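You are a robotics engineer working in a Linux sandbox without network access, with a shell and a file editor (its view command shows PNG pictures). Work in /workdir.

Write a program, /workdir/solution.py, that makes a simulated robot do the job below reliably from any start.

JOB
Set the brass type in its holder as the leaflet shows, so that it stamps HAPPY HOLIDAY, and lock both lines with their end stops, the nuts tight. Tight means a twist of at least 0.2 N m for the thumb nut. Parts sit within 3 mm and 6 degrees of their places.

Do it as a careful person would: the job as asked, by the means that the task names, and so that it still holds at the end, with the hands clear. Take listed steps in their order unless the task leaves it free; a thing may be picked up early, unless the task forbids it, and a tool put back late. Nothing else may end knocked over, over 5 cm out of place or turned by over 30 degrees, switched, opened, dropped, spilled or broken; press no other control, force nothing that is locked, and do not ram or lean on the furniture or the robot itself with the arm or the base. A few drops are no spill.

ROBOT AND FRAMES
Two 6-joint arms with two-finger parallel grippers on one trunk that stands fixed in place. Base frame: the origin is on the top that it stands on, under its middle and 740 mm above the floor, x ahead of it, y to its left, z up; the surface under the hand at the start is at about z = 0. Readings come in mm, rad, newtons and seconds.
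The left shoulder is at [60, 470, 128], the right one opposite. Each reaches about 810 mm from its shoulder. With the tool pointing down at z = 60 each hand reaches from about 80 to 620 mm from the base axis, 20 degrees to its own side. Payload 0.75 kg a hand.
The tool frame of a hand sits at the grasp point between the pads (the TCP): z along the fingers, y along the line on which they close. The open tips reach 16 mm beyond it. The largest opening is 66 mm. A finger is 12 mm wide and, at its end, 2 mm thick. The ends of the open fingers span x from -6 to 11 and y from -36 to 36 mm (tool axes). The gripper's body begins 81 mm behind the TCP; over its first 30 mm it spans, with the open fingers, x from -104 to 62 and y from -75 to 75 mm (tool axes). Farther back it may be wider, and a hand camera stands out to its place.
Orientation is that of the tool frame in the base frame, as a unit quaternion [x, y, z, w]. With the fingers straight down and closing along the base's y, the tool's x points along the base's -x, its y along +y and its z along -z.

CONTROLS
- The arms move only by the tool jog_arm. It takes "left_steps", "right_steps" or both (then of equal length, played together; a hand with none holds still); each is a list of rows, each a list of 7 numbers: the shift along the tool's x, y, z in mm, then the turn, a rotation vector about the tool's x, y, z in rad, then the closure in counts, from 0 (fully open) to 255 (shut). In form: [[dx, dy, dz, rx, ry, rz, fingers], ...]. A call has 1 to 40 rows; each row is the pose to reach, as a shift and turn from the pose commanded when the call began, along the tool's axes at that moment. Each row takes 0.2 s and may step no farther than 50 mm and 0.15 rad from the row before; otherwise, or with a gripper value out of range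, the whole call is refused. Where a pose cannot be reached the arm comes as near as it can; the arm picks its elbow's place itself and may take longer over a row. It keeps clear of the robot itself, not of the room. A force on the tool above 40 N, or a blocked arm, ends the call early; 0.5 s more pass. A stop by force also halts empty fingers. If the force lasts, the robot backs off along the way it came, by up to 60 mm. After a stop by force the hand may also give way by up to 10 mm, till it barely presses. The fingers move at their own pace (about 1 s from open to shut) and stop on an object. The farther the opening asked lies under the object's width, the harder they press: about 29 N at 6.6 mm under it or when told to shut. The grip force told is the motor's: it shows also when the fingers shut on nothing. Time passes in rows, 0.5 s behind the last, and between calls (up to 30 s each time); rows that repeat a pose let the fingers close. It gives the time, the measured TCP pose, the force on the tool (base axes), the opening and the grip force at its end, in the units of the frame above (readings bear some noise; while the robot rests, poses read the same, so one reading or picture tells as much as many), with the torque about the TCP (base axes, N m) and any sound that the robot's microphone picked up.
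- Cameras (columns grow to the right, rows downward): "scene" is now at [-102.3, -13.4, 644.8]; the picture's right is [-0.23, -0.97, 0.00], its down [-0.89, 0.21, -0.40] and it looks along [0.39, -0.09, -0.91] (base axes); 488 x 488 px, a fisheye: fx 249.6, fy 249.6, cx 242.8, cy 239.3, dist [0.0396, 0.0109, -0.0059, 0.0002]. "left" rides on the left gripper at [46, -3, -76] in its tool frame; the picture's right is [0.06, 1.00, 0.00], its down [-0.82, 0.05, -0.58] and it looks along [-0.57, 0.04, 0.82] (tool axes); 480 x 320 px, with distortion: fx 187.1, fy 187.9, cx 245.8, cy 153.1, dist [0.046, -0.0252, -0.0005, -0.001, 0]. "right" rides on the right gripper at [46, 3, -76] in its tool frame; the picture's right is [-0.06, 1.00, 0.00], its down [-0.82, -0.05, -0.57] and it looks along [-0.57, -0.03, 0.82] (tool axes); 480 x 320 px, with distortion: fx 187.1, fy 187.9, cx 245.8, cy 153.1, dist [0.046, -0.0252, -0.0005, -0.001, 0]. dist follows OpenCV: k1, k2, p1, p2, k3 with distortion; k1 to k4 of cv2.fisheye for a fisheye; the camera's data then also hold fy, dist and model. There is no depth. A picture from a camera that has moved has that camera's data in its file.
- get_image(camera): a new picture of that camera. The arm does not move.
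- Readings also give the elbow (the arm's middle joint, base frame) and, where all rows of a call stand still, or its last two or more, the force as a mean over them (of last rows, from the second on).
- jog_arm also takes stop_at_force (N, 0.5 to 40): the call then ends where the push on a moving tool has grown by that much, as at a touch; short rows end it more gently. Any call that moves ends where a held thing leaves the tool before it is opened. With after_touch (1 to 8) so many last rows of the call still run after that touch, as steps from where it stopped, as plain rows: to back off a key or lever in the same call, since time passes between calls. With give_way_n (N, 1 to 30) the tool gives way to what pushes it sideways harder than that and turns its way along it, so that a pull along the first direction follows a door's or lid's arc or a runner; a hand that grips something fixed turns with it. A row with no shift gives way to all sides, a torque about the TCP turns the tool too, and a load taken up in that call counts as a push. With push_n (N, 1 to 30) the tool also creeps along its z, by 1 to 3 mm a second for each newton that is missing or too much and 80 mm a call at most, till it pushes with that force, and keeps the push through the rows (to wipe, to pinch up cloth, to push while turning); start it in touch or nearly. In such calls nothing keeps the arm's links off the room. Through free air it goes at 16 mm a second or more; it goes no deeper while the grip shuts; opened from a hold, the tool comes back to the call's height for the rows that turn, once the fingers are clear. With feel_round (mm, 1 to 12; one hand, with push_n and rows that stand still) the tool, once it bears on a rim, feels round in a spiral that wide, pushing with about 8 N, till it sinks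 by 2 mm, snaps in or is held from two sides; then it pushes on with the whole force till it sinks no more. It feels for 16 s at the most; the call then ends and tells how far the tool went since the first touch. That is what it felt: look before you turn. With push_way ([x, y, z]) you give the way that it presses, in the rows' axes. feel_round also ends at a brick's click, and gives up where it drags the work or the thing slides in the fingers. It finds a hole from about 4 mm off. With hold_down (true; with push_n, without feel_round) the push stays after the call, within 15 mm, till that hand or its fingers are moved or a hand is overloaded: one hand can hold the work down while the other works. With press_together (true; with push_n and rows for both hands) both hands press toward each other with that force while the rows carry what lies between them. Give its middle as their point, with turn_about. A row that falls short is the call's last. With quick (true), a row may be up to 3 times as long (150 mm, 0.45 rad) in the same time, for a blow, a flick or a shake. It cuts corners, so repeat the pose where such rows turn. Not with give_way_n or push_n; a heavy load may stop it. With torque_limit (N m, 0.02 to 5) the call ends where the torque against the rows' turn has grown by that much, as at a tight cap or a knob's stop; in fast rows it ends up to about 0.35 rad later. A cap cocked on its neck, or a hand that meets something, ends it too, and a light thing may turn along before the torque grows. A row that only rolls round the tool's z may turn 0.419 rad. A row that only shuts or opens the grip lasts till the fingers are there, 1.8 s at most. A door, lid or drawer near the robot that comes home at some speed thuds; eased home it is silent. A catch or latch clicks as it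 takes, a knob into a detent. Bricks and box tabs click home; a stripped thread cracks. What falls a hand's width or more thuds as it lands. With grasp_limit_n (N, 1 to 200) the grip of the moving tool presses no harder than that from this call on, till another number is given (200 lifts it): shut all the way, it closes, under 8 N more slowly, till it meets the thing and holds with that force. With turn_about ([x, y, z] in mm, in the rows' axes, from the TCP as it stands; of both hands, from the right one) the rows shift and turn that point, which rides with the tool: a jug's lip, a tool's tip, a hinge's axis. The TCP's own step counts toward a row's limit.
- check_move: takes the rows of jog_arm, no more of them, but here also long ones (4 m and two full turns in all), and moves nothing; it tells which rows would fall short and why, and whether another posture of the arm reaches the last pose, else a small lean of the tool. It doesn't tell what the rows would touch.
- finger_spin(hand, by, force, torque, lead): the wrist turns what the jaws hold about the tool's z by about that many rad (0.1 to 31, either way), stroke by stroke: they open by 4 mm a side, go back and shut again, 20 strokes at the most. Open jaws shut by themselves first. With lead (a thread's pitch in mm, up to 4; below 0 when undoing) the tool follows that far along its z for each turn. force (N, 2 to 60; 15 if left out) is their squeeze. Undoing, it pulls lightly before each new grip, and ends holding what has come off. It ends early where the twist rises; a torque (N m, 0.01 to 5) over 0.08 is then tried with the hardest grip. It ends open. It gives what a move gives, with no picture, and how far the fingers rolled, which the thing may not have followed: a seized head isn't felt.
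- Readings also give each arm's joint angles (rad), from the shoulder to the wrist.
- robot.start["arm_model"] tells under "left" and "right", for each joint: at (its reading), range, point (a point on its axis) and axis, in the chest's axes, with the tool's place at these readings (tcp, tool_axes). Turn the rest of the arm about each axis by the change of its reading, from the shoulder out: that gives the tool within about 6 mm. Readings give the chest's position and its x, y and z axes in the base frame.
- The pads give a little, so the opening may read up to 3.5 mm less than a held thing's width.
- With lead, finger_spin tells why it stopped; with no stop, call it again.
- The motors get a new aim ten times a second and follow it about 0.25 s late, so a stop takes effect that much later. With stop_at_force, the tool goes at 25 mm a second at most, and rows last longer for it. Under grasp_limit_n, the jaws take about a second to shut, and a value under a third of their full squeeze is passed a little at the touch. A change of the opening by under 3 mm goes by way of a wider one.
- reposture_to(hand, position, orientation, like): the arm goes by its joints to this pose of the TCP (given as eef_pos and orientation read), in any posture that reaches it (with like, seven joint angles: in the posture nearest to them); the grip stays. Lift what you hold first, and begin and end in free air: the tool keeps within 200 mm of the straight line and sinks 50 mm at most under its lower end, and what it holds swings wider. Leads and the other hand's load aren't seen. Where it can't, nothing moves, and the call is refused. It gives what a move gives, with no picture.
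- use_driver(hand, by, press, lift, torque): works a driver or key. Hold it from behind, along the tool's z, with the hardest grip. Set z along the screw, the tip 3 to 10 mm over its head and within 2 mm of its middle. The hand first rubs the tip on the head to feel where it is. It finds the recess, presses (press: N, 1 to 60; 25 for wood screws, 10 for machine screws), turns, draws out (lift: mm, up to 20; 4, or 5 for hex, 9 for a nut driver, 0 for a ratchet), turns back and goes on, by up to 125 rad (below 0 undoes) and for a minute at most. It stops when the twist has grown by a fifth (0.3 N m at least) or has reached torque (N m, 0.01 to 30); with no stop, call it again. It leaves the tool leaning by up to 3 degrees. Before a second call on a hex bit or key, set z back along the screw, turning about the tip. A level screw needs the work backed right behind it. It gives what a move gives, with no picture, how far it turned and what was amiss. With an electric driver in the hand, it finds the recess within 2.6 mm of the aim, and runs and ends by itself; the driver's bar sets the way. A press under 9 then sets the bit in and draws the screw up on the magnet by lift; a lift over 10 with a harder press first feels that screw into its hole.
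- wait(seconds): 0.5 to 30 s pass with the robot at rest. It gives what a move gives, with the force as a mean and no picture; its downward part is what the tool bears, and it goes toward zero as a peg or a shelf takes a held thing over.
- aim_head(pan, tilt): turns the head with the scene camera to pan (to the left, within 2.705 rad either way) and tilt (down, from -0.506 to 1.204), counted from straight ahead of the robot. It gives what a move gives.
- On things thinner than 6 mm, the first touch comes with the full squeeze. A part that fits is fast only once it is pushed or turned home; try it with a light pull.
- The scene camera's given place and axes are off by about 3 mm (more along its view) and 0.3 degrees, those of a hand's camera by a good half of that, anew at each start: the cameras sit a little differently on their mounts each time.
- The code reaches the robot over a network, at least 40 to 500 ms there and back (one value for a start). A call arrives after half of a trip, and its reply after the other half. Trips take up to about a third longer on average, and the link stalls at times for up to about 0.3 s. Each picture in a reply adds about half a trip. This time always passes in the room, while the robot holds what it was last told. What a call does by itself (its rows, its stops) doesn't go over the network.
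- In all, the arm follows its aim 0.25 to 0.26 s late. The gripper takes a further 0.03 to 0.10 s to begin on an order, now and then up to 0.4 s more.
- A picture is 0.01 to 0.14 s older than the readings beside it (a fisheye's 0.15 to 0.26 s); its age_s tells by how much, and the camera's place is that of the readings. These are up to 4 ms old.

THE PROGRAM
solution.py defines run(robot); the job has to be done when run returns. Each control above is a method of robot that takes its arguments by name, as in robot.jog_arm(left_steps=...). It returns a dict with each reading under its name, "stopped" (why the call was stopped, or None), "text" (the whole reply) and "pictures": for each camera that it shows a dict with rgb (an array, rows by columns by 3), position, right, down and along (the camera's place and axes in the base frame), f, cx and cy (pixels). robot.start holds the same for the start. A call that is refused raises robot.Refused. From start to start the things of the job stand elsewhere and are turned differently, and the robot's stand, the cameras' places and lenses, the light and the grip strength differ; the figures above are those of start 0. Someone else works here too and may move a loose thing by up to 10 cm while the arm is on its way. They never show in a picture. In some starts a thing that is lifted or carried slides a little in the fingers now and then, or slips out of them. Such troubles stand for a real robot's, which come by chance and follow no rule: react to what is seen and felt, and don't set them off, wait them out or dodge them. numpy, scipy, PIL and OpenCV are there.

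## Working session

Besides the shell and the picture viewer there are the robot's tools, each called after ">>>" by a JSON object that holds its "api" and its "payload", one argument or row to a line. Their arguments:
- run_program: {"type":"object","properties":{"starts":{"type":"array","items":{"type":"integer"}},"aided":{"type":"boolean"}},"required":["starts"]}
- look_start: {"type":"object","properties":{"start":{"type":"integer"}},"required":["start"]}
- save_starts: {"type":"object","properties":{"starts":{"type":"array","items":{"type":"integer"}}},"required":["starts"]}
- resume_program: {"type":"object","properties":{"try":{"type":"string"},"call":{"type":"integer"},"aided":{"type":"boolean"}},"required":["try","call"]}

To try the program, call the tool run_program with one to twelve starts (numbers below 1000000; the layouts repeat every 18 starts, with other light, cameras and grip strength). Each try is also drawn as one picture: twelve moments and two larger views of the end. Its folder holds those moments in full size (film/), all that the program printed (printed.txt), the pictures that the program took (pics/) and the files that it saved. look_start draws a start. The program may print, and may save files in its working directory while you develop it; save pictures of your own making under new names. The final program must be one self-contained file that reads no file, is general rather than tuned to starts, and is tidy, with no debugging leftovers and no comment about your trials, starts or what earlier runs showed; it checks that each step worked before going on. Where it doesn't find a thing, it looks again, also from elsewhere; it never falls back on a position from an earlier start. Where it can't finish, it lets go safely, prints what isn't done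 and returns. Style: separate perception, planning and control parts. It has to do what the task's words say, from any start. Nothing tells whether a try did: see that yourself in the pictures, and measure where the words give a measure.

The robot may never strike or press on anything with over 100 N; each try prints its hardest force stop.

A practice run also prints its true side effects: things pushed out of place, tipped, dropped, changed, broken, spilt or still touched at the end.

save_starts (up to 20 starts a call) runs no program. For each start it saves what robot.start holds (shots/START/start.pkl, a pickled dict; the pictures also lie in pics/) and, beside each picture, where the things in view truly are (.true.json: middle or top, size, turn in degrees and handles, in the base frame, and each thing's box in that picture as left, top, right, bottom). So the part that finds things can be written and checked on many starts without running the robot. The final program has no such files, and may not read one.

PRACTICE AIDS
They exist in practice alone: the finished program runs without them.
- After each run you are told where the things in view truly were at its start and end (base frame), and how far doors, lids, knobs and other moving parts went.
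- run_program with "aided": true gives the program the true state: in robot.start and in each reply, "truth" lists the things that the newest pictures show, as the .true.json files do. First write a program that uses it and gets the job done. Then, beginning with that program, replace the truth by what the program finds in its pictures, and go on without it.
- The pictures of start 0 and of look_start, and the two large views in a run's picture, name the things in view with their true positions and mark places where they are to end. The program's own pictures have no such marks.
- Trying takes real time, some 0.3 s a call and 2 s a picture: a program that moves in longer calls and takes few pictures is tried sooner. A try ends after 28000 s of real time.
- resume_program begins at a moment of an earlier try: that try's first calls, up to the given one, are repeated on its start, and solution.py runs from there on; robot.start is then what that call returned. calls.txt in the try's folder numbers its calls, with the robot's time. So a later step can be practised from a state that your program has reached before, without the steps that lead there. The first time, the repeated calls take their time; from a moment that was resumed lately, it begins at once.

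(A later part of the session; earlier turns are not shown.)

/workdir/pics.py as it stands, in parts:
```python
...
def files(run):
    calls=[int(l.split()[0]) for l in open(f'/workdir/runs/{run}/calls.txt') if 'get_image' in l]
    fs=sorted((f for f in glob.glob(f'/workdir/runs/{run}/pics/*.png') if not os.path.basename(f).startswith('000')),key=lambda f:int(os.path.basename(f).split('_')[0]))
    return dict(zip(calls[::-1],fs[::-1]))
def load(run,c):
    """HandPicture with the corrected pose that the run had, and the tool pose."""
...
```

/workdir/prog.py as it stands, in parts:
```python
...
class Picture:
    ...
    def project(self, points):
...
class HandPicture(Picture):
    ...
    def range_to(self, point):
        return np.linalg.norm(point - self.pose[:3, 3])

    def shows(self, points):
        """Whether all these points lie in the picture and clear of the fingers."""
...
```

```bash
cd /workdir && sed -n 330,620p src/7_job.py; cat dev.py hooks.py; cat sm.sh tr.sh
```

```text
                arm.set_fingers(CLEAR_OF_NUT)
                if tight:
                    arm.rise()
                    return arm.set_fingers(WIDE_OPEN)
            grip(first)
            resists = arm.roll(last - first, 0.24, torque_limit=0.1) is None
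        raise Mishap("the nut does not get tight")

    @staticmethod
    def tighten(arm):
        """Turns in small steps till the twist is there or the pads slip. Tells if it was enough."""
        twists, best = [], 0.0
        while len(twists) < 20 and best < TWIST_WANTED:
            twist = arm.roll(0.045, 0.016)
            if twist is None:
                raise Mishap("the hand was stopped on the nut")
            twists.append(twist)
            best = max(best, sum(twists[-3:]) / 3)
        arm.roll(-0.02, 0.016)
        return best > TWIST_ENOUGH


# =============================================================================
# Control: the job
# =============================================================================

class Job:
    """Fills one slot after the other, checks each, and starts afresh after a mishap."""

    MOST_TRIES = 16

    def __init__(self, robot):
        self.robot = robot
        self.scout = Scout(robot)
        self.atlas, self.planner = self.scout.atlas, self.scout.planner
        self.setter = Setter(self.scout)
        self.slots = job_slots()
        self.tries = [0] * len(self.slots)
        self.tried_grips, self.unsearched = [], []
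        self.lines_checked = False

    def open_slots(self):
        return [index for index in range(len(self.slots)) if index not in self.atlas.seated]

    def line_of(self, index):
        """The slots of type in a slot's channel."""
        return [other for other, slot in enumerate(self.slots)
                if slot.kind in GLYPHS and slot.place[1, 3] == self.slots[index].place[1, 3]]

    # ----- checking

    def offset_of(self, picture, index):
        """How a slot's part lies from its place, or None if the picture does not show it there."""
        kind, pose = self.slots[index].kind, self.atlas.holder.pose @ self.slots[index].place
        if kind == "stop":
            match = find_stop(picture, pose, 3, on_steel=True)
            return match and inverse(pose) @ match.pose
        return find_mark(picture, kind, pose, (0, 1, 5) if kind in GLYPHS else (0, 1))

    def check(self, indices, picture=None):
        """Looks at seated parts, from several sides if need be. Gives those that are amiss."""
        amiss, views = list(indices), {index: [] for index in indices}
        while amiss:
            for index in list(amiss) if picture else []:
                pose = self.atlas.holder.pose @ self.slots[index].place
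                if picture.range_to(pose[:3, 3]) < 190 and picture.shows(carry(pose, ring(11))):
                    offset = self.offset_of(picture, index)
                    kind = self.slots[index].kind
                    if (offset is not None
                            and apart(offset[:3, 3], (0, 0)) < (3.5 if kind == "stop" else 2.4)
                            and abs(yaw_of(offset)) < np.radians(12 if kind == "O" else 5)):
                        self.atlas.seated[index].state[:2] = (pose @ offset)[:2, 3]
                        amiss.remove(index)
            index = next((index for index in amiss if len(views[index]) < 2), None)
            if index is None:
                break
            picture = self.scout.look_at(self.atlas.seated[index].state[:3], views[index])
        return amiss

    def reopen(self, index):
        """Counts a slot's part as loose again, and the type that follows it in its line."""
        later = [other for other in self.line_of(index) if other > index]
        for other in [index] + later:
            if part := self.atlas.seated.pop(other, None):
                self.atlas.expect(part.kind, part.pose)

    def check_type(self):
        """Checks the lines that have no stop yet."""
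        unlocked = [self.line_of(index) for index in self.open_slots()
                    if self.slots[index].kind == "stop"]
        for index in self.check([index for index in sum(unlocked, [])
                                 if index in self.atlas.seated]):
            self.reopen(index)

    def line_end(self, index):
        """How far the last piece of type in a slot's channel stands back from its place."""
        last = max((other for other in self.line_of(index) if other in self.atlas.seated),
                   default=None)
        if last is None:
            return 0.0
        x = carry(inverse(self.atlas.holder.pose), self.atlas.seated[last].state[:3])[0]
        return min(0.0, x - self.slots[last].place[0, 3])

    # ----- finding

    def candidates(self, kind):
        parts = [part for part in self.atlas.parts if part.kind == kind]
        unread = [part for part in self.atlas.parts if part.kind == "block"]
        return parts or (unread if kind in GLYPHS else [])

    def search(self, kind):
        """Looks for a part, ever more thoroughly, till one is known."""
        def examine_blocks():
            for hint in self.atlas.unexplained():
                if hint.kind == "block" and not any(part.kind == kind for part in self.atlas.parts):
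                    self.scout.examine(hint)

        def sweep():
            while self.unsearched and self.scout.has_time and not self.candidates(kind):
                self.scout.look_for_strays(self.unsearched.pop())
                self.scout.look_at_hints()
                examine_blocks()

        for step in (self.scout.look_at_hints, self.scout.view_table, self.scout.look_at_hints,
                     examine_blocks, sweep):
            if self.candidates(kind):
                break
            step()
        return self.candidates(kind)

    def plan_search(self, point):
        """Lays out where to look for a missing part, from a point outward."""
        self.unsearched = sorted(self.planner.hiding_places(), key=lambda spot: -apart(spot, point))

    def stray(self):
        """A loose part that lies on the holder, the farthest from the bar first, or None."""
        for hint in self.atlas.unexplained():
            if hint.kind == "block" and self.atlas.on_holder(hint.state):
                self.scout.examine(hint)
        strays = [part for part in self.atlas.parts if self.atlas.on_holder(part.state)]
        return min(strays, default=None,
                   key=lambda part: carry(inverse(self.atlas.holder.pose), part.state[:3])[0])

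    # ----- doing

    def advance(self, index):
        """Makes one move toward filling a slot."""
        slot, stray = self.slots[index], self.stray()
        place = self.atlas.holder.pose @ slot.place
        if stray and stray.kind == slot.kind == "nut" and apart(stray.state, place[:3, 3]) < 5:
            self.atlas.forget(stray)
            side = min(SIDES, key=lambda side: self.planner.strain(
                side, self.planner.on_nut(side, slot)))
            self.scout.travel(side, aloft(self.planner.on_nut(side, slot)))
            self.setter.screw_down(side, slot)
            return self.confirm(index, side)
        if stray and stray.kind != slot.kind:
            its_slot = next((self.slots[other] for other in self.open_slots()
                             if self.slots[other].kind == stray.kind), slot)
            moves = self.planner.moves([stray], its_slot, to_slot=False)
        else:
            moves = self.planner.moves([stray] if stray else self.search(slot.kind), slot)
        move = self.choose(moves)
        if move is None:
            self.tried_grips.clear()
            raise Mishap(f"no way to bring {slot.kind} to its place")
        self.tried_grips.append((move.side, tool_pose(move.start, move.grasp)))
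        if not self.setter.pick(move):
            return None
        self.tried_grips.clear()
        if move.final and self.set_part(index, move):
            self.confirm(index, move.side)
        elif move.final or not self.setter.put_down(move.goal):
            self.setter.put_aside()
        return None

    def choose(self, moves):
        """The first move that the robot can make, and whose grip has not just failed twice."""
        def failures(move):
            tool = tool_pose(move.start, move.grasp)
            return sum(side == move.side and apart(pose[:3, 3], tool[:3, 3]) < 5
                       and np.linalg.norm(turn_vector(pose[:3, :3] @ tool[:3, :3].T)) < 0.15
                       for side, pose in self.tried_grips)

        return next((move for move in itertools.islice(moves, 40)
                     if failures(move) < 2 and self.scout.can_make(move)), None)

    def confirm(self, index, side):
        slot = self.slots[index]
        self.atlas.seated[index] = Part.at(slot.kind, self.atlas.holder.pose @ slot.place)
        picture = self.scout.arms[side].picture()
        self.atlas.absorb(picture)
        if self.check([index], picture):
            self.reopen(index)
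            raise Mishap(f"{slot.kind} does not sit in its place")

    def set_part(self, index, move):
        slot = self.slots[index]
        if slot.kind == "nut":
            return self.setter.set_nut(slot, move.goal)
        if slot.kind == "stop":
            return self.setter.set_stop(slot)
        return self.setter.set_type(slot, self.line_end(index))

    def free_hands(self):
        if self.setter.is_holding():
            self.setter.put_aside()
        elif self.setter.load:
            self.plan_search(self.setter.arm.pose[:3, 3])
            self.setter.load = None
        for arm in self.scout.arms.values():
            if arm.closure == 255:
                arm.set_fingers(arm.opening + 10)
            arm.rise()
            arm.set_fingers(WIDE_OPEN)

    def start_afresh(self):
        self.free_hands()
        self.scout.view_table()
        self.check_type()
        for x in (-40, -135):
            self.scout.look_for_strays(carry(self.atlas.holder.pose, (x, 0, 25)))
        self.scout.look_at_hints()

    def prepare(self):
        self.free_hands()
        self.scout.view_table()
        self.plan_search(carry(self.atlas.holder.pose, (PLATE_MIDDLE, 0, 0)))
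        for side in SIDES:
            if self.atlas.words_seen(side) < 9:
                self.scout.calibrate(side)
        self.scout.look_at_hints()

    def attempt(self, step, *arguments):
        """Takes a step, and tells whether it went without a mishap."""
        try:
            step(*arguments)
        except (Mishap, self.robot.Refused) as mishap:
            print(f"Setback: {mishap}")
            return False
        return True

    def recover(self, step):
        """Takes a step that may need several attempts."""
        return any(self.attempt(step) for _ in range(4))

    def next_step(self, index):
        if self.slots[index].kind == "stop" and not self.lines_checked:
            self.check_type()
            self.lines_checked = self.open_slots()[0] == index
        else:
            self.tries[index] += 1
            self.advance(index)

    def work(self):
        while self.open_slots() and self.scout.has_time:
            index = self.open_slots()[0]
            if self.tries[index] == self.MOST_TRIES:
                return
            if not self.attempt(self.next_step, index):
                self.lines_checked = False
                if not self.recover(self.start_afresh):
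                    return

    def check_result(self):
        """Has a last look at the type and the nuts; a stop under its nut cannot have moved."""
        self.free_hands()
        for index in self.check([index for index in self.atlas.seated
                                 if self.slots[index].kind != "stop"]):
            del self.atlas.seated[index]

    def stand_clear(self):
        self.free_hands()
        for side in SIDES:
            self.scout.park(side)

    def finish(self):
        self.recover(self.check_result)
        self.recover(self.stand_clear)
        undone = [self.slots[index].kind for index in self.open_slots()]
        print("Not done: " + ", ".join(undone) if undone else "Both lines are set and locked.")


def run(robot):
    job = Job(robot)
    if job.recover(job.prepare):
        job.work()
    job.finish()
"""Development wrapper: traces to trace.txt, checkpoints for resume_program."""
import sys, os, pickle, time, traceback, json, importlib.util
import numpy as np
np.set_printoptions(suppress=True, linewidth=200, precision=2)
spec = importlib.util.spec_from_file_location('prog', '/workdir/prog.py'); prog = importlib.util.module_from_spec(spec); sys.modules['prog'] = prog; spec.loader.exec_module(prog)
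from prog import *
F = None; R = None; T0 = time.time(); CAP = float(open('/workdir/cap.txt').read())
def T(*a):
    print('[%d %.0fs]' % (R.n, R.t), *a, file=F, flush=True)
class Proxy:
    def __init__(s, robot): s.r = robot; s.n = 0; s.t = 0; s.start = robot.start; s.Refused = robot.Refused; s.truth = None
    def __getattr__(s, name):
        f = getattr(s.r, name)
        def call(**kw):
            if time.time() - T0 > CAP: raise SystemExit('dev time cap')
            s.n += 1
            rep = f(**kw); s.t = rep.get('time_s', s.t); s.last = rep
            if rep.get('truth'): s.truth = rep['truth']
            if rep.get('stopped') or name in ('finger_spin',): T('REPLY', name, rep['stopped'], '|', ' / '.join(l for l in rep['text'].split('\n') if not l.startswith(('left', 'right', 'chest', 'head', 'time'))))
            elif 'sound' in rep.get('text', '') or 'heard' in rep.get('text', ''): T('SOUND', [l for l in rep['text'].split('\n') if 'sound' in l or 'heard' in l])
            return rep
        return call
def wrapm(cls, name, before=None, after=None):
    if not hasattr(cls, name): return
    f = getattr(cls, name)
    def g(*a, **k):
        c = before(*a, **k) if before else None
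        r = f(*a, **k)
        if after: after(r, c, *a, **k)
        return r
    setattr(cls, name, g)
def d(R_): return np.degrees(turn_vector(R_))
def ps(P): return '%s yaw %.0f' % (P[:3, 3].round(1), np.degrees(yaw_of(P)))
def _robots(job, robot):
    job.robot = job.scout.robot = robot
    for a in job.scout.arms.values(): a.robot = robot
def checkpoint(job, tag):
    saved = job.robot; rd = job.atlas.reader; job.atlas.reader = None; _robots(job, None)
    tb = job.atlas.table
    if not hasattr(tb, 'file'):
        tb.file = os.path.abspath('table_%d.pkl' % R.n); pickle.dump(tb, open(tb.file, 'wb'))
    job.atlas.table = tb.file
    pickle.dump(job, open('ck_%d.pkl' % R.n, 'wb'))
    job.atlas.reader = rd; job.atlas.table = tb; _robots(job, saved)
    T('=== checkpoint', tag)
def restore(path, robot=None):
    job = pickle.load(open(path, 'rb')); job.atlas.reader = GlyphReader(); job.atlas.table = pickle.load(open(job.atlas.table, 'rb'))
    _robots(job, robot)
    return job
def install():
    exec(open('/workdir/hooks.py').read(), globals())
def run(robot):
    global F, R
    F = open('trace.txt', 'w'); R = Proxy(robot); install(); t0 = time.time()
    cfg = json.load(open('/workdir/resume.json')) if os.path.exists('/workdir/resume.json') else {}
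    try:
        if robot.start.get('time_s', 0) > 1 and cfg:
            import shutil; shutil.copy('/workdir/runs/%s/start.pkl' % cfg['try'], 'start.pkl')
            R.n = cfg['call']; job = restore('/workdir/runs/%s/ck_%d.pkl' % (cfg['try'], cfg['call']), R)
            globals().update(job=job, robot=R); exec(cfg.get('code', 'job.work(); job.finish()'), globals())
        else:
            pickle.dump(robot.start, open('start.pkl', 'wb')); prog.run(R)
    except BaseException:
        T(traceback.format_exc()); print(traceback.format_exc().strip().split(chr(10))[-1][:200])
    print('calls', R.n, 'sim %.0f' % R.t, 'real %.0f' % (time.time() - t0))
def _adv(job, index):
    checkpoint(job, '%d %s' % (index, job.slots[index].kind))
wrapm(Job, 'advance', before=_adv)
wrapm(Job, 'start_afresh', before=lambda job: checkpoint(job, 'afresh'))
wrapm(Job, 'finish', before=lambda job: checkpoint(job, 'finish'))
def _held(ok, c, s, m):
    if ok: T('  held opening', s.arm.opening, 'hold-plan', s.load.grasp.hold[:3, 3] - m.grasp.hold[:3, 3], d(s.load.grasp.hold[:3, :3] @ m.grasp.hold[:3, :3].T))
    else: T('  REPLAN')
wrapm(Setter, 'pick', before=lambda s, m: T('pick', m.side, m.part.kind, m.part.posture, ps(m.start), 'tilt', m.grasp.tilt, 'gap', m.grasp.gap, 'cost %.1f' % m.grasp.cost, 'final' if m.final else 'relay ' + ps(m.goal)), after=_held)
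wrapm(Setter, 'put_aside', before=lambda s: T('ASIDE'))
wrapm(Setter, 'insert', after=lambda r, c, *a: T('  inserted', r))
wrapm(Setter, 'tighten', after=lambda r, c, *a: T('  tight', r)); Setter.tighten = staticmethod(Setter.tighten)
wrapm(Scout, 'examine', after=lambda r, c, s, h: T('EXAMINE', h.state, [(p.kind, p.state, np.round(p.size, 1)) for p in s.atlas.parts if p.posture != 'standing']))
wrapm(Scout, 'view_table', after=lambda r, c, s: T('TABLE parts', ''.join(p.kind[0] for p in s.atlas.parts), 'unexplained', [(h.kind, h.state[:2].round()) for h in s.atlas.unexplained()] if s.atlas.parts else len(s.atlas.hints)))
wrapm(Job, 'prepare', after=lambda r, c, s: T('SURVEY parts', ''.join(sorted(p.kind[0] for p in s.atlas.parts)), 'unexplained', [(h.kind, h.state[:2].round()) for h in s.atlas.unexplained()]))
wrapm(Arm, 'settle', before=lambda a, goal, point=PINCH, tolerance=.35: (R.n, a.miss(goal, point)),
      after=lambda r, c, a, goal, point=PINCH, tolerance=.35: T('  settle', c[1], '->', a.miss(goal, point), d(goal[:3, :3] @ a.pose[:3, :3].T), 'n', R.n - c[0]))
wrapm(Arm, 'go', after=lambda r, c, a, goal, *x, **k: T('  go z %.1f miss(holder axes)' % goal[2, 3], a.miss(goal) @ a.atlas.holder.pose[:3, :3], d(goal[:3, :3] @ a.pose[:3, :3].T), 'F', R.last.get(a.side + '_contact_force'), 'op', a.opening) if goal[2, 3] < 84 else None)
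wrapm(Arm, 'roll', after=lambda r, c, a, angle, *x, **k: T('  roll %.2f' % angle, r if r is None else '%.2f' % r, 'q6 %.2f' % a.joints[5], carry(inverse(a.atlas.holder.pose), carry(a.pose, (0, 0, 12))), 'op', a.opening))
def _pic(p, c, a):
    T('  picture', a.side, ps(a.pose))
    pickle.dump((p.side, p.opening, p.pose, p.joints, a.pose), open('pic_%d.pkl' % R.n, 'wb'))
wrapm(Arm, 'picture', after=_pic)
wrapm(Atlas, 'absorb', after=lambda r, c, A, p, **k: T('  seen', ''.join(q.kind if len(q.kind) == 1 else '(%s)' % q.kind for q in r), 'parts', len(A.parts), 'unexpl', len(A.unexplained()), 'words', A.words_seen(p.side), 'off', np.degrees(A.offsets(p.side)), A.errors[p.side][6:9], 'holder', A.holder.state[:2], '%.2f' % np.degrees(A.holder.state[3])))
_fit = Pattern.fit
def _pfit(s, *a, **k):
    m = _fit(s, *a, **k); Pattern.last = m.score; return m
Pattern.fit = _pfit
wrapm(prog, 'find_mark', after=lambda m, c, pic, kind, *a: T('  mark', kind, '%.2f' % Pattern.last, None if m is None else (m[:2, 3], '%.1f' % np.degrees(yaw_of(m)))))
wrapm(prog, 'find_stop', after=lambda m, c, pic, pose, reach, on_steel=False: on_steel and T('  mark stop-set', '%.2f' % Pattern.last, None if m is None else ((inverse(pose) @ m.pose)[:2, 3], '%.1f' % np.degrees(yaw_of(inverse(pose) @ m.pose)))))
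wrapm(prog, 'find_blocks', after=lambda r, c, *a: T('  blocks', [(ps(p), s) for p, s in r]))
wrapm(prog, 'find_side_glyph', after=lambda r, c, *a: T('  side glyph', r))
_mi = Mishap.__init__
def _mishap(s, *a):
    _mi(s, *a); T('MISHAP', *a)
Mishap.__init__ = _mishap
START = int(os.getcwd().split('start')[-1])
_plan = json.load(open('/workdir/plan.json')).get(str(START))
if _plan: wrapm(Job, 'work', before=lambda job: exec(_plan, globals(), dict(job=job)))
exec(open('/workdir/x_drop.py').read(), globals())
wrapm(Arm, 'can_follow', after=lambda r, c, a, *p: None if r else T('  CANNOT', a.side, ps(p[-1][-1]), R.last['text'].split('(', 1)[-1][:60]))
wrapm(Scout, 'view_table', after=lambda r, c, s: R.truth and T('TRUTH', [(t['name'].split()[-1], t['centre'], t.get('tilt'), t.get('yaw')) for t in (R.truth if isinstance(R.truth, list) else R.truth['things']) if t.get('tilt')]))
#!/bin/bash
# sm.sh run [from] [n]: summary lines
./tr.sh $1 ${2:-0} ${4:-99999} "zzzz" | grep -E "EXAMINE|blocks|side glyph|MISHAP|\] pick|TABLE|SURVEY|DROP|TRUTH|REPLAN|ASIDE|inserted|tight|SOUND" | grep -v "blocks \[\]" | head -${3:-50}
#!/bin/bash
# tr.sh run [from-call] [to-call] [exclude-regex]
awk -v a=${2:-0} -v b=${3:-99999} '{n=substr($1,2)+0; if ($1 ~ /^\[/) k=(n>=a&&n<=b); if (k) print}' /workdir/runs/$1/trace.txt | grep -Ev "${4:-picture|  seen|~~|\^\^}" | sed -E 's/array//g; s/ +/ /g; s/\[ /[/g; s/ \]/]/g; s/miss\(holder axes\)/miss/' | cut -c1-${W:-190}
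```

```bash
cd /workdir && nproc && free -g | head -2 && ls runs | tr '\n' ' ' && cat pics.py crop.py t28.py x_drop.py && cat plan.json | head -c 600
```

```text
2
               total        used        free      shared  buff/cache   available
Mem:               3           0           3           0           0           3
002_start4 003_start0 004_start0 005_start0 006_start4 006_start9 007_start0 007_start4 007_start9 008_start9 009_start1 010_start3 010_start5 011_start3 012_start3 013_start3 014_start0 014_start1 014_start12 014_start2 014_start3 014_start4 014_start5 014_start7 015_start0 015_start1 016_start0 016_start10 016_start11 016_start13 016_start3 016_start4 016_start6 016_start7 016_start8 016_start9 import glob,os,json,pickle,cv2,numpy as np
def files(run):
    calls=[int(l.split()[0]) for l in open(f'/workdir/runs/{run}/calls.txt') if 'get_image' in l]
    fs=sorted((f for f in glob.glob(f'/workdir/runs/{run}/pics/*.png') if not os.path.basename(f).startswith('000')),key=lambda f:int(os.path.basename(f).split('_')[0]))
    return dict(zip(calls[::-1],fs[::-1]))
def load(run,c):
    """HandPicture with the corrected pose that the run had, and the tool pose."""
    import prog
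    f=files(run)[c]; d=json.load(open(f[:-4]+'.json')); d['rgb']=cv2.imread(f)[...,::-1]
    if 'scene' in f: return prog.Picture(d)
    side,op,pose,joints,tool=pickle.load(open(f'/workdir/runs/{run}/pic_{c}.pkl','rb'))
    sp=f'/workdir/runs/{run}/start.pkl'
    st=pickle.load(open(sp if os.path.exists(sp) else open(f'/workdir/runs/{run}/origin.txt').read(),'rb'))
    p=prog.HandPicture(d,side,prog.Chain(st,side),op); p.pose=pose; p.tool=tool
    return p
import sys,cv2,numpy as np,glob,pics
# crop.py out run cols x0 y0 w h scale calls...
out,run,cols,x0,y0,w,h,sc=sys.argv[1],sys.argv[2],*map(int,sys.argv[3:8]),float(sys.argv[8]); ims=[]
for c in sys.argv[9:]:
    f=pics.files(run)[int(c)]; im=cv2.imread(f)[y0:y0+h,x0:x0+w]
    im=(255*(im/255.)**0.75).astype(np.uint8)
    im=cv2.resize(im,None,fx=sc,fy=sc,interpolation=cv2.INTER_CUBIC); cv2.putText(im,c,(5,20),0,.6,(0,0,255),2); ims.append(im)
while len(ims)%cols: ims.append(ims[0]*0)
cv2.imwrite(out,np.vstack([np.hstack(ims[i:i+cols]) for i in range(0,len(ims),cols)]))
import pickle,sys,glob
from prog import *
import pics
np.set_printoptions(suppress=True,linewidth=200,precision=2)
ims=[]
for run,pt,c0,c1 in (('014_start4',(436,-173),0,560),('014_start1',(447,13),200,700),('014_start1',(569,338),520,760),('014_start2',(223,-316),410,700)):
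    n=0
    for c,f in sorted(pics.files(run).items()):
        if 'scene' in f or not c0<c<c1: continue
        p=pics.load(run,c); P=np.array([*pt,12.])
        if p.range_to(P)<170 and p.shows(P[None]) and n<6:
            pose=level(*pt,12,0); m=NUT.fit(p,NUT.search(p,pose,15).pose,free=(0,1))
            u,v=p.project(P).astype(int); im=cv2.copyMakeBorder(np.uint8(np.clip(p.rgb,0,255))[...,::-1],50,50,50,50,0)[v:v+100,u:u+100]
            im=cv2.resize(im,None,fx=2.6,fy=2.6,interpolation=cv2.INTER_CUBIC); cv2.putText(im,'%s %d %.2f'%(run[-1],c,m.score),(3,14),0,.5,(0,0,255),1); ims.append(im); n+=1
            print(run,c,p.range_to(P).round(),'%.2f'%m.score)
while len(ims)%6: ims.append(ims[0]*0)
cv2.imwrite('v/a.png',np.vstack([np.hstack(ims[i:i+6]) for i in range(0,len(ims),6)]))
# dev experiment: drop parts on purpose, then let the job recover them
def drop_test(job, seed):
    rng=np.random.default_rng(seed); A=job.atlas; P=job.planner
    full=job_slots(); widths=np.array([TYPE_WIDTH[k] for k in 'OLID'])
    job.slots=[Slot(k,frame((x,-25.,PLATE_TOP+23))) for k,x in zip('OLID',widths/2-widths.cumsum())]+[full[15],full[17]]
    job.tries=[0]*6
    for slot,where in zip(job.slots,rng.permutation(['table','table','tray','holder']).tolist()+['table','table']):
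        parts=[p for p in A.parts if p.kind==slot.kind]
        if not parts: continue
        try:
            m=job.choose(P.moves(parts,slot))
            if not m or not job.setter.pick(m): continue
            arm=job.setter.arm
            for k in range(200):
                if where=='table': sp=A.table.bare_spots(30); s=sp[rng.integers(len(sp))]
                elif where=='tray': s=carry(A.table.trays[rng.integers(len(A.table.trays))][0],(*rng.uniform(-50,50,2),0))[:2]
                else: s=carry(A.holder.pose,(rng.uniform(-170,10),rng.uniform(-45,45),0))[:2]
                a=rng.uniform(0,6.3); tool=frame((*s,85),pointing_down(rng.uniform(0,6.3),rng.uniform(-.25,.25))); end=frame((40*np.cos(a),40*np.sin(a),0))@tool
                R_=Room(A)
                if R_.admits(m.side,tool,66,5) and R_.admits(m.side,end,66,5) and apart(s,(0,0))>170 and apart(np.abs(s),(60,470))>230 and job.scout.try_travel(m.side,tool): break
            T('DROP',slot.kind,where,s); arm.closure=0; arm.go(end,20); job.setter.load=None
        except Mishap: job.free_hands()
    job.recover(job.start_afresh)
{"0": "drop_test(job,0)", "3": "drop_test(job,3)", "4": "drop_test(job,4)", "6": "drop_test(job,6)", "7": "drop_test(job,7)", "8": "drop_test(job,8)", "9": "drop_test(job,9)", "10": "drop_test(job,10)", "11": "drop_test(job,11)", "13": "drop_test(job,13)"}
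```

```bash
cd /workdir && W=230 ./sm.sh 016_start4 300 40; ls runs/016_start4 | head -20 | tr '\n' ' '
```

```text
[316 620s] TABLE parts HEHPYYANA**PnsLDn unexplained [('block', ([432., -172.])), ('block', ([246., -24.]))]
[316 620s] TRUTH [('o', [436.0, -173.0, 9.0], 90, 155.0), ('i', [246.0, -24.0, 5.0], 90, -13.0), ('stop', [179.0, 64.0, 11.0], 90, -179.0)]
[339 690s] blocks [('[434.1 -177.2 19.] yaw -27', ([22.64, 22.19]))]
[366 706s] side glyph ('L', 22.0, 14, np.float64(6.309333699702049))
[366 706s] EXAMINE [434.05 -177.15 23. 0.] [('L', ([434.05, -177.15, 14. , 2.68]), ([23., 22., 14.]))]
[390 732s] blocks [('[248.5 -25.2 19.] yaw -18', ([20.9, 20.9]))]
[394 746s] side glyph None
[403 773s] side glyph ('I', 22.0, 10, np.float64(5.664305932318085))
[403 773s] EXAMINE [248.5 -25.25 23. 0.] [('L', ([434.05, -177.15, 14. , 2.68]), ([23., 22., 14.])), ('I', ([248.5 , -25.25, 10. , 2.82]), ([23., 22., 10.]))]
[716 1529s] MISHAP no way to bring O to its place
[721 1538s] TABLE parts HEHPYYANA**PnsLDn unexplained [('block', ([432., -172.])), ('block', ([246., -24.]))]
[721 1538s] TRUTH [('o', [436.0, -173.0, 9.0], 90, 155.0), ('i', [246.0, -24.0, 5.0], 90, -13.0), ('stop', [179.0, 64.0, 11.0], 90, -179.0)]
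[761 1647s] TABLE parts HEHPYYANA**PnsLDn unexplained [('block', ([432., -172.])), ('block', ([246., -24.]))]
[761 1647s] TRUTH [('o', [436.0, -173.0, 9.0], 90, 155.0), ('i', [246.0, -24.0, 5.0], 90, -13.0), ('stop', [179.0, 64.0, 11.0], 90, -179.0)]
[784 1716s] blocks [('[434.2 -177.7 19.] yaw -28', ([22.15, 22.13]))]
[811 1732s] side glyph None
[814 1744s] side glyph ('L', 22.0, 14, np.float64(3.9914188855375263))
[814 1744s] EXAMINE [434.22 -177.67 23. 0.] [('L', ([434.22, -177.67, 14. , 1.08]), ([23., 22., 14.]))]
[839 1770s] blocks [('[250. -26.6 19.] yaw 68', ([20. , 17.49]))]
[867 1798s] blocks [('[251.9 -27. 19.] yaw 72', ([19.32, 14.1]))]
[873 1820s] side glyph None
[880 1844s] side glyph ('L', 22.0, 14, np.float64(3.2344092171251058))
[880 1844s] EXAMINE [251.88 -26.98 23. 0.] [('L', ([434.22, -177.67, 14. , 1.08]), ([23., 22., 14.])), ('L', ([251.88, -26.98, 14. , -1.89]), ([23., 22., 14.]))]
[880 1844s] MISHAP no way to bring O to its place
[887 1863s] TABLE parts HEHPYYANA**PnsLDn unexplained [('block', ([432., -172.])), ('block', ([246., -24.]))]
[887 1863s] TRUTH [('o', [436.0, -173.0, 9.0], 90, 155.0), ('i', [246.0, -24.0, 5.0], 90, -13.0), ('stop', [179.0, 64.0, 11.0], 90, -179.0)]
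calls.txt ck_260.pkl ck_308.pkl ck_716.pkl ck_753.pkl ck_880.pkl film film.png pic_105.pkl pic_110.pkl pic_114.pkl pic_12.pkl pic_122.pkl pic_125.pkl pic_128.pkl pic_131.pkl pic_138.pkl pic_145.pkl pic_148.pkl pic_153.pkl 
```

```bash
cd /workdir && cat > t31.py <<'E'
import sys,pickle
from prog import *
import pics
# t31 run x y c0 c1 : crops round a point
run=sys.argv[1]; P=np.array([float(sys.argv[2]),float(sys.argv[3]),10.]); c0,c1=map(int,sys.argv[4:6]); ims=[]
for c,f in sorted(pics.files(run).items()):
    if 'scene' in f or not c0<=c<=c1: continue
    try: p=pics.load(run,c)
    except Exception: continue
    if p.range_to(P)<170 and p.shows(P[None]) and len(ims)<int(sys.argv[6]):
        u,v=p.project(P).astype(int); im=cv2.copyMakeBorder(np.uint8(np.clip(p.rgb,0,255))[...,::-1],50,50,50,50,0)[v:v+100,u:u+100]
        im=cv2.resize(im,None,fx=3,fy=3,interpolation=cv2.INTER_CUBIC); cv2.putText(im,'%d r%.0f'%(c,p.range_to(P)),(3,14),0,.5,(0,0,255),1); ims.append(im)
while len(ims)%5: ims.append(ims[0]*0)
cv2.imwrite(sys.argv[7],np.vstack([np.hstack(ims[i:i+5]) for i in range(0,len(ims),5)]))
E
python3 t31.py 016_start4 436 -173 320 900 10 v/a.png; python3 t31.py 016_start4 246 -24 320 900 10 v/b.png; python3 -c "
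import cv2,numpy as np
cv2.imwrite('v/a.png',np.vstack([cv2.imread('v/a.png'),cv2.imread('v/b.png')]))"
```

```text
(no output)
```

View /workdir/v/a.png

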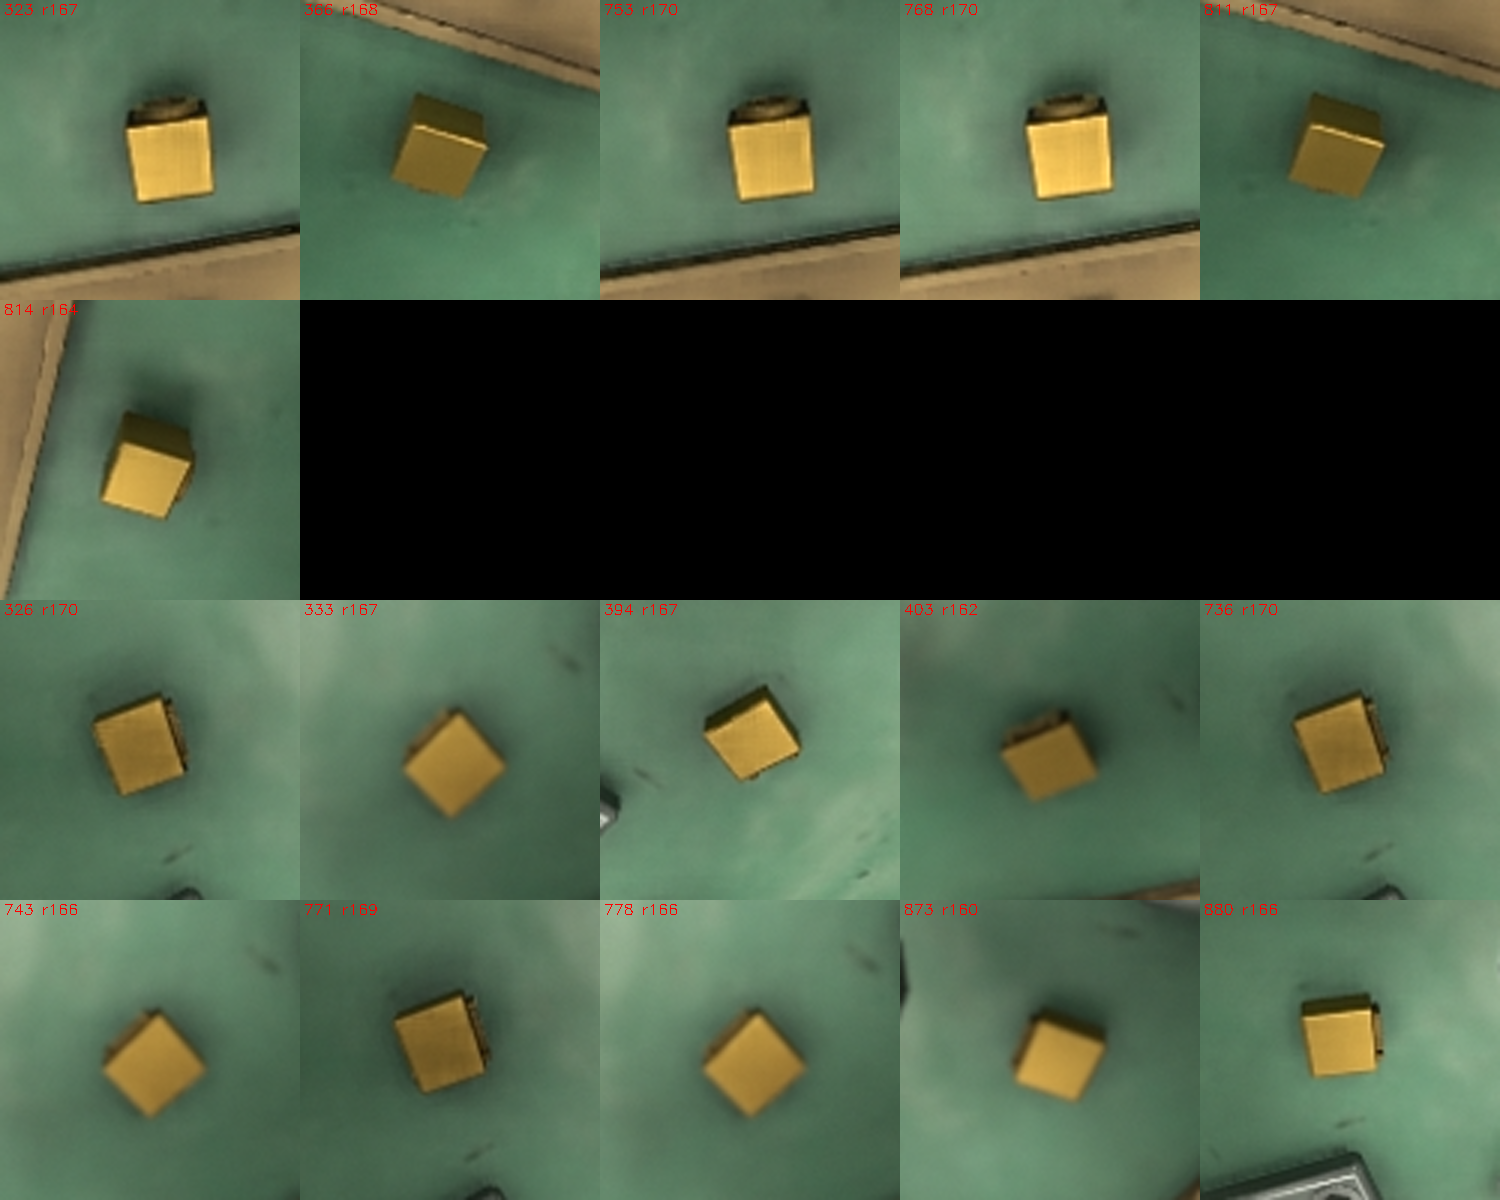

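```bash
cd /workdir && for r in 014_start0 014_start1 014_start2 014_start3 014_start4 014_start5 014_start7 014_start12; do echo == $r; grep -nE "held thing|leaves|slipped|left the|ASIDE|SOUND" runs/$r/trace.txt | cut -c1-170 | head -8; done; sed -n 1,12p runs/014_start1/calls.txt | cut -c1-200; ls runs/014_start1 | grep -v pkl
```

```text
== 014_start0
198:[252 787s] ASIDE
203:[258 801s] SOUND ['heard: thud']
== 014_start1
85:[116 413s] REPLY jog_arm stopped in row 8 (left hand): the held thing left the tool; the commanded pose is now the measured one | stopped in row 8 (left hand): the hel
86:[116 413s] MISHAP the left arm stopped: stopped in row 8 (left hand): the held thing left the tool; the commanded pose is now the measured one
135:[173 570s] ASIDE
153:[198 620s] REPLY jog_arm stopped in row 11 (left hand): the held thing left the tool; the commanded pose is now the measured one | stopped in row 11 (left hand): the 
154:[198 620s] MISHAP the left arm stopped: stopped in row 11 (left hand): the held thing left the tool; the commanded pose is now the measured one
418:[515 1453s] REPLY jog_arm stopped in row 12 (left hand): the held thing left the tool; the commanded pose is now the measured one | stopped in row 12 (left hand): the
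419:[515 1453s] MISHAP the left arm stopped: stopped in row 12 (left hand): the held thing left the tool; the commanded pose is now the measured one
== 014_start2
301:[404 1091s] REPLY jog_arm stopped in row 10 (right hand): the held thing left the tool; the commanded pose is now the measured one | stopped in row 10 (right hand): t
302:[404 1091s] MISHAP the right arm stopped: stopped in row 10 (right hand): the held thing left the tool; the commanded pose is now the measured one
== 014_start3
111:[148 487s] ASIDE
269:[329 895s] ASIDE
311:[377 1019s] ASIDE
631:[669 1764s] ASIDE
818:[851 2269s] ASIDE
== 014_start4
== 014_start5
== 014_start7
== 014_start12
63:[97 373s] ASIDE
463:[606 1532s] REPLY jog_arm stopped in row 8 (left hand): the held thing left the tool; the commanded pose is now the measured one | stopped in row 8 (left hand): the h
464:[606 1532s] MISHAP the left arm stopped: stopped in row 8 (left hand): the held thing left the tool; the commanded pose is now the measured one
547:[678 1734s] ASIDE
568:[701 1782s] ASIDE
617:[758 1897s] ASIDE
1 1.3 s reposture_to
2 2.2 s reposture_to
3 10.9 s jog_arm
4 13.3 s jog_arm
5 22.1 s jog_arm
6 24.6 s jog_arm
7 26.0 s aim_head
8 27.2 s wait
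9 27.4 s get_image
10 37.2 s jog_arm
11 39.1 s jog_arm
12 39.4 s get_image
calls.txt
film
film.png
pics
printed.txt
solution.py
trace.txt
```

```bash
cd /workdir && W=200 ./tr.sh 014_start1 100 117 "zzz" | cut -c1-170 | grep -E "pick|go z|held|REPLY|picture"; W=200 ./tr.sh 014_start1 180 199 "zzz" | cut -c1-170| grep -E "pick|go z|held|REPLY|picture";  ./tr.sh 014_start1 495 516 "zzz" | cut -c1-170| grep -E "pick|go z|held|REPLY|picture"; ./tr.sh 014_start2 385 405 "zzz" | cut -c1-170| grep -E "pick|go z|held|REPLY|picture"; ./tr.sh 014_start12 588 607 "zzz" | cut -c1-170| grep -E "pick|go z|held|REPLY|picture"; ./tr.sh 014_start0 236 262 "zzz" | cut -c1-170| grep -E "pick|held|REPLY|picture|ASIDE|SOUND|mark"
```

```text
[100 383s] go z 37.1 miss [4.19 -0.63 0.18] [-0.46 -0.44 0.01] F [4.3, -5.2, 7.0] op 20.9
[105 391s] picture left [398.2 24.9 83.2] yaw 89
[105 391s] pick left H standing [405.2 316.7 28.2] yaw -103 tilt 0 gap 7 cost 0.0 final
[107 396s] picture left [405.6 314.8 82.6] yaw 77
[109 401s] go z 50.8 miss [0.34 0.37 1.2] [0.09 0.07 -0.08] F [-0.8, 0.0, -1.5] op 36.0
[110 404s] go z 32.3 miss [0.8 -0.17 0.41] [-0.06 0.29 0.11] F [-0.7, 0.9, -0.7] op 36.0
[115 411s] picture left [404.4 314.3 32.2] yaw 76
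[115 411s] held opening 21.1 hold-plan [0.27 0.1 -0.04] [0. 0.21 0.]
[116 413s] REPLY jog_arm stopped in row 8 (left hand): the held thing left the tool; the commanded pose is now the measured one | stopped in row 8 (left hand): the held t
[116 413s] MISHAP the left arm stopped: stopped in row 8 (left hand): the held thing left the tool; the commanded pose is now the measured one
[183 592s] picture left [477.1 60.5 82.2] yaw 150
[183 592s] pick left A standing [481.4 58.9 23.] yaw -31 tilt -12 gap 7 cost 1.0 final
[185 595s] picture left [481.2 58.8 85.1] yaw 149
[187 600s] go z 46.8 miss [1.65 0.6 4.81] [-0.53 -0.44 0.01] F [-2.2, 2.9, -3.1] op 36.0
[190 607s] go z 26.8 miss [1.51 0.9 2.59] [-0.4 -0.24 -0.11] F [-2.0, 2.2, -0.6] op 36.0
[197 617s] picture left [480.7 59.6 26.7] yaw 150
[197 617s] held opening 21.0 hold-plan [-0.84 0.07 0.12] [0. 0.13 0.]
[198 620s] REPLY jog_arm stopped in row 11 (left hand): the held thing left the tool; the commanded pose is now the measured one | stopped in row 11 (left hand): the held
[198 620s] MISHAP the left arm stopped: stopped in row 11 (left hand): the held thing left the tool; the commanded pose is now the measured one
[496 1412s] picture left [346.1 80.3 56.8] yaw 89
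[497 1415s] go z 46.7 miss [-0.81 0.74 1.9] [-0.01 -0.07 0.08] F [2.5, -5.8, -0.5] op 21.1
[500 1421s] go z 35.7 miss [-1. -0.31 -3.61] [0.24 0.32 -0.04] F [-3.5, 4.4, 2.6] op 21.1
[501 1424s] go z 39.6 miss [4.85 -0.35 0.07] [-0.84 -0.48 -0.28] F [-1.6, 3.4, 2.5] op 21.1
[506 1431s] picture left [347.7 70.8 84.6] yaw 89
[506 1431s] pick left D standing [456.5 342.8 23.] yaw 158 tilt 0 gap 7 cost 0.0 final
[508 1439s] picture left [459.4 341.1 83.4] yaw 159
[510 1444s] go z 45.0 miss [0.16 1.18 0.4] [-0.06 -0.14 0.24] F [0.5, -0.1, -1.0] op 35.8
[511 1447s] go z 26.5 miss [0.8 0.94 0.79] [-0.18 -0.16 -0.07] F [-0.3, 0.4, -1.8] op 35.8
[514 1450s] picture left [459. 342.4 25.9] yaw 158
[514 1450s] held opening 21.4 hold-plan [-0.28 0.01 -0.61] [0. 0.12 0.]
[515 1453s] REPLY jog_arm stopped in row 12 (left hand): the held thing left the tool; the commanded pose is now the measured one | stopped in row 12 (left hand): the hel
[515 1453s] MISHAP the left arm stopped: stopped in row 12 (left hand): the held thing left the tool; the commanded pose is now the measured one
[386 1047s] go z 37.2 miss [-0.69 -0.67 -1.44] [0.1 0.17 0.12] F [0.7, -0.5, 0.0] op 21.0
[387 1050s] go z 38.9 miss [3.26 -0.56 -0.08] [-0.67 -0.11 -0.08] F [-3.1, 6.5, 0.0] op 21.0
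[392 1057s] picture left [356.8 -33.9 82.3] yaw 90
[392 1057s] pick right I standing [189.2 -219. 23.2] yaw -161 tilt 0 gap 7 cost 0.0 final
[397 1077s] picture right [195.2 -217. 85.9] yaw -161
[399 1082s] go z 45.5 miss [-1.49 -0.5 0.2] [-0.06 0.08 -0.] F [-1.8, -3.6, -1.7] op 36.1
[400 1085s] go z 27.0 miss [-1.59 0.59 0.88] [0.16 -0.02 -0.1] F [-2.2, -3.7, -2.7] op 36.1
[403 1088s] picture right [197.1 -216.9 26.9] yaw -161
[403 1088s] held opening 21.1 hold-plan [0.53 0.62 -0.09] [0. 0.28 0.]
[404 1091s] REPLY jog_arm stopped in row 10 (right hand): the held thing left the tool; the commanded pose is now the measured one | stopped in row 10 (right hand): the h
[404 1091s] MISHAP the right arm stopped: stopped in row 10 (right hand): the held thing left the tool; the commanded pose is now the measured one
[588 1489s] go z 31.6 miss [-0.88 -0.11 2.23] [0.16 -0.32 0.04] F [-1.2, -5.8, -3.3] op 21.2
[589 1491s] go z 23.6 miss [0.45 -0.95 -1.05] [-0.02 0.23 0.08] F [0.2, 0.8, 2.9] op 21.2
[594 1498s] picture right [220.8 -18.7 85.6] yaw -120
[594 1498s] pick left Y standing [220.3 -20.5 23.] yaw 60 tilt 0 gap 7 cost 0.0 final
[599 1520s] picture left [219.5 -17.5 88.1] yaw -121
[601 1524s] go z 45.0 miss [1.35 -0.97 1.6] [-0.19 -0.15 -0.14] F [-1.5, 4.5, -2.8] op 36.0
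[602 1527s] go z 26.5 miss [1.05 0.94 3.76] [-0.42 0.14 0.11] F [1.9, -5.0, -0.6] op 36.0
[605 1530s] picture left [221.9 -19. 25.8] yaw -120
[605 1530s] held opening 21.2 hold-plan [0.6 0.18 -0.74] [0. 0.16 0.]
[606 1532s] REPLY jog_arm stopped in row 8 (left hand): the held thing left the tool; the commanded pose is now the measured one | stopped in row 8 (left hand): the held 
[606 1532s] MISHAP the left arm stopped: stopped in row 8 (left hand): the held thing left the tool; the commanded pose is now the measured one
[241 751s] picture right [242.7 61.4 86.3] yaw -89
[241 751s] mark Y 1.00 (([0.01, -0.64]), '0.3')
[241 751s] pick right * standing [409.7 -262. 23.] yaw -47 tilt 0 gap 7 cost 0.0 final
[244 765s] picture right [411.6 -260.9 87.8] yaw 133
[251 778s] picture right [410.7 -262.1 26.] yaw 133
[251 778s] mark * 0.99 (([0.91, -0.83]), '-0.0')
[251 778s] held opening 20.8 hold-plan [-0.95 -0.5 -0.6] [0. 0. 0.]
[252 787s] ASIDE
[254 791s] picture right [162.2 -659.4 87.7] yaw 120
[258 801s] SOUND ['heard: thud']
[261 806s] picture right [162.1 -658.8 86.1] yaw 120
```

```bash
cd /workdir && for s in 0 3 4 6 7 8 9 10 11 13; do echo == $s; grep -E "DROP" runs/016_start$s/trace.txt | sed -E 's/.*DROP //; s/ +/ /g' | tr '\n' ';'; echo; grep TRUTH runs/016_start$s/trace.txt | sed -n 2p | cut -c1-330;  done; python3 - <<'E'
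import json,glob
d=json.load(open(glob.glob('/workdir/shots/4/*scene*.true.json')[0] if glob.glob('/workdir/shots/4/*scene*.true.json') else glob.glob('/workdir/shots/4/pics/*scene*.true.json')[0]))
t=d if isinstance(d,list) else d['things']
for x in t:
    if x.get('tilt') or 'nut' in x['name']: print(x)
E
```

```text
== 0
O tray [ 247.11 -172.16];L table [480. 440.];I table [ 460. -420.];D holder [238.74 122.31];nut table [120. 180.];
[343 652s] TRUTH [('l', [474.0, 440.0, 7.0], 90, 131.0), ('i', [573.0, -436.0, 5.0], 90, 35.0), ('d', [219.0, 119.0, 21.0], 90, -158.0)]
== 3
O holder [271.68 54.13];L tray [331.92 377.27];I table [440. -80.];stop table [220. 160.];nut table [500. 400.];
[309 525s] TRUTH [('l', [348.0, 354.0, 12.0], 90, -30.0)]
== 4
L table [440. 360.];I table [240. 0.];D tray [315.7 423. ];stop table [180. 60.];nut table [180. -80.];
[266 496s] TRUTH [('o', [436.0, -173.0, 9.0], 90, 155.0), ('i', [246.0, -24.0, 5.0], 90, -13.0), ('stop', [179.0, 64.0, 11.0], 90, -179.0)]
== 6
O table [ 480. -220.];L holder [338.92 80.72];I table [ 400. -420.];D tray [290.02 385.26];stop table [100. 180.];nut table [460. 60.];
[302 536s] TRUTH [('o', [527.0, -269.0, 9.0], 90, 12.0), ('l', [420.0, 36.0, 7.0], 90, 70.0), ('i', [504.0, -401.0, 5.0], 90, 63.0)]
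== 7
O table [ 140. -240.];L tray [421.85 404.18];I table [240. 320.];D holder [400.67 96.65];stop table [120. 240.];nut table [260. 320.];
[287 454s] TRUTH [('o', [86.0, -306.0, 9.0], 90, -102.0), ('l', [410.0, 406.0, 12.0], 90, -2.0), ('i', [249.0, 335.0, 5.0], 90, -119.0), ('d', [397.0, 151.0, 24.0], 90, -22.0)]
== 8
O holder [234.68 77.2 ];L table [ 80. -220.];I tray [ 263. -196.28];D table [360. 340.];stop table [420. 360.];
[492 506s] TRUTH [('o', [246.0, 96.0, 24.0], 180, 0.0), ('l', [154.0, -307.0, 12.0], 180, -94.0), ('i', [264.0, -181.0, 10.0], 90, 90.0), ('stop', [425.0, 372.0, 11.0], 90, -14.0)]
== 9
O holder [398.22 132.24];L table [220. 140.];I tray [373.21 373.92];D table [140. 140.];stop table [120. 180.];nut table [200. 180.];
[269 457s] TRUTH [('o', [447.0, 113.0, 11.0], 90, -30.0), ('l', [93.0, 148.0, 7.0], 90, 11.0), ('i', [367.0, 365.0, 10.0], 90, -45.0), ('d', [67.0, 222.0, 9.0], 90, 58.0), ('stop', [121.0, 178.0, 13.0], 13, 50.0)]
== 10
O tray [ 443.23 -221.48];I table [ 100. -160.];D table [140. 220.];stop table [200. 140.];nut table [ 320. -440.];
[318 530s] TRUTH [('i', [187.0, -231.0, 5.0], 90, 113.0)]
== 11
O holder [282.88 107.02];I table [ 120. -200.];stop table [180. 20.];nut table [220. 0.];
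[299 498s] TRUTH [('o', [295.0, 153.0, 24.0], 180, 95.0), ('l', [396.0, 114.0, 11.0], 90, -21.0), ('i', [10.0, -188.0, 5.0], 90, 10.0), ('d', [116.0, 182.0, 9.0], 90, 119.0)]
== 13
O holder [297.23 1.54];L tray [317.21 347.4 ];I table [ 120. -180.];D table [200. 80.];nut table [180. 260.];
[244 533s] TRUTH [('o', [317.0, -4.0, 27.0], 90, 134.0), ('l', [324.0, 339.0, 12.0], 90, 138.0), ('i', [106.0, -181.0, 5.0], 90, -2.0), ('d', [172.0, 158.0, 11.0], 90, -89.0)]
{'name': 'brass type letter o', 'centre': [436.0, -173.0, 9.0], 'size': [18.0, 22.0, 23.0], 'yaw': 155.0, 'tilt': 90, 'foot_top_z': [0.0, 18.0], 'box': [389, 281, 399, 291]}
```

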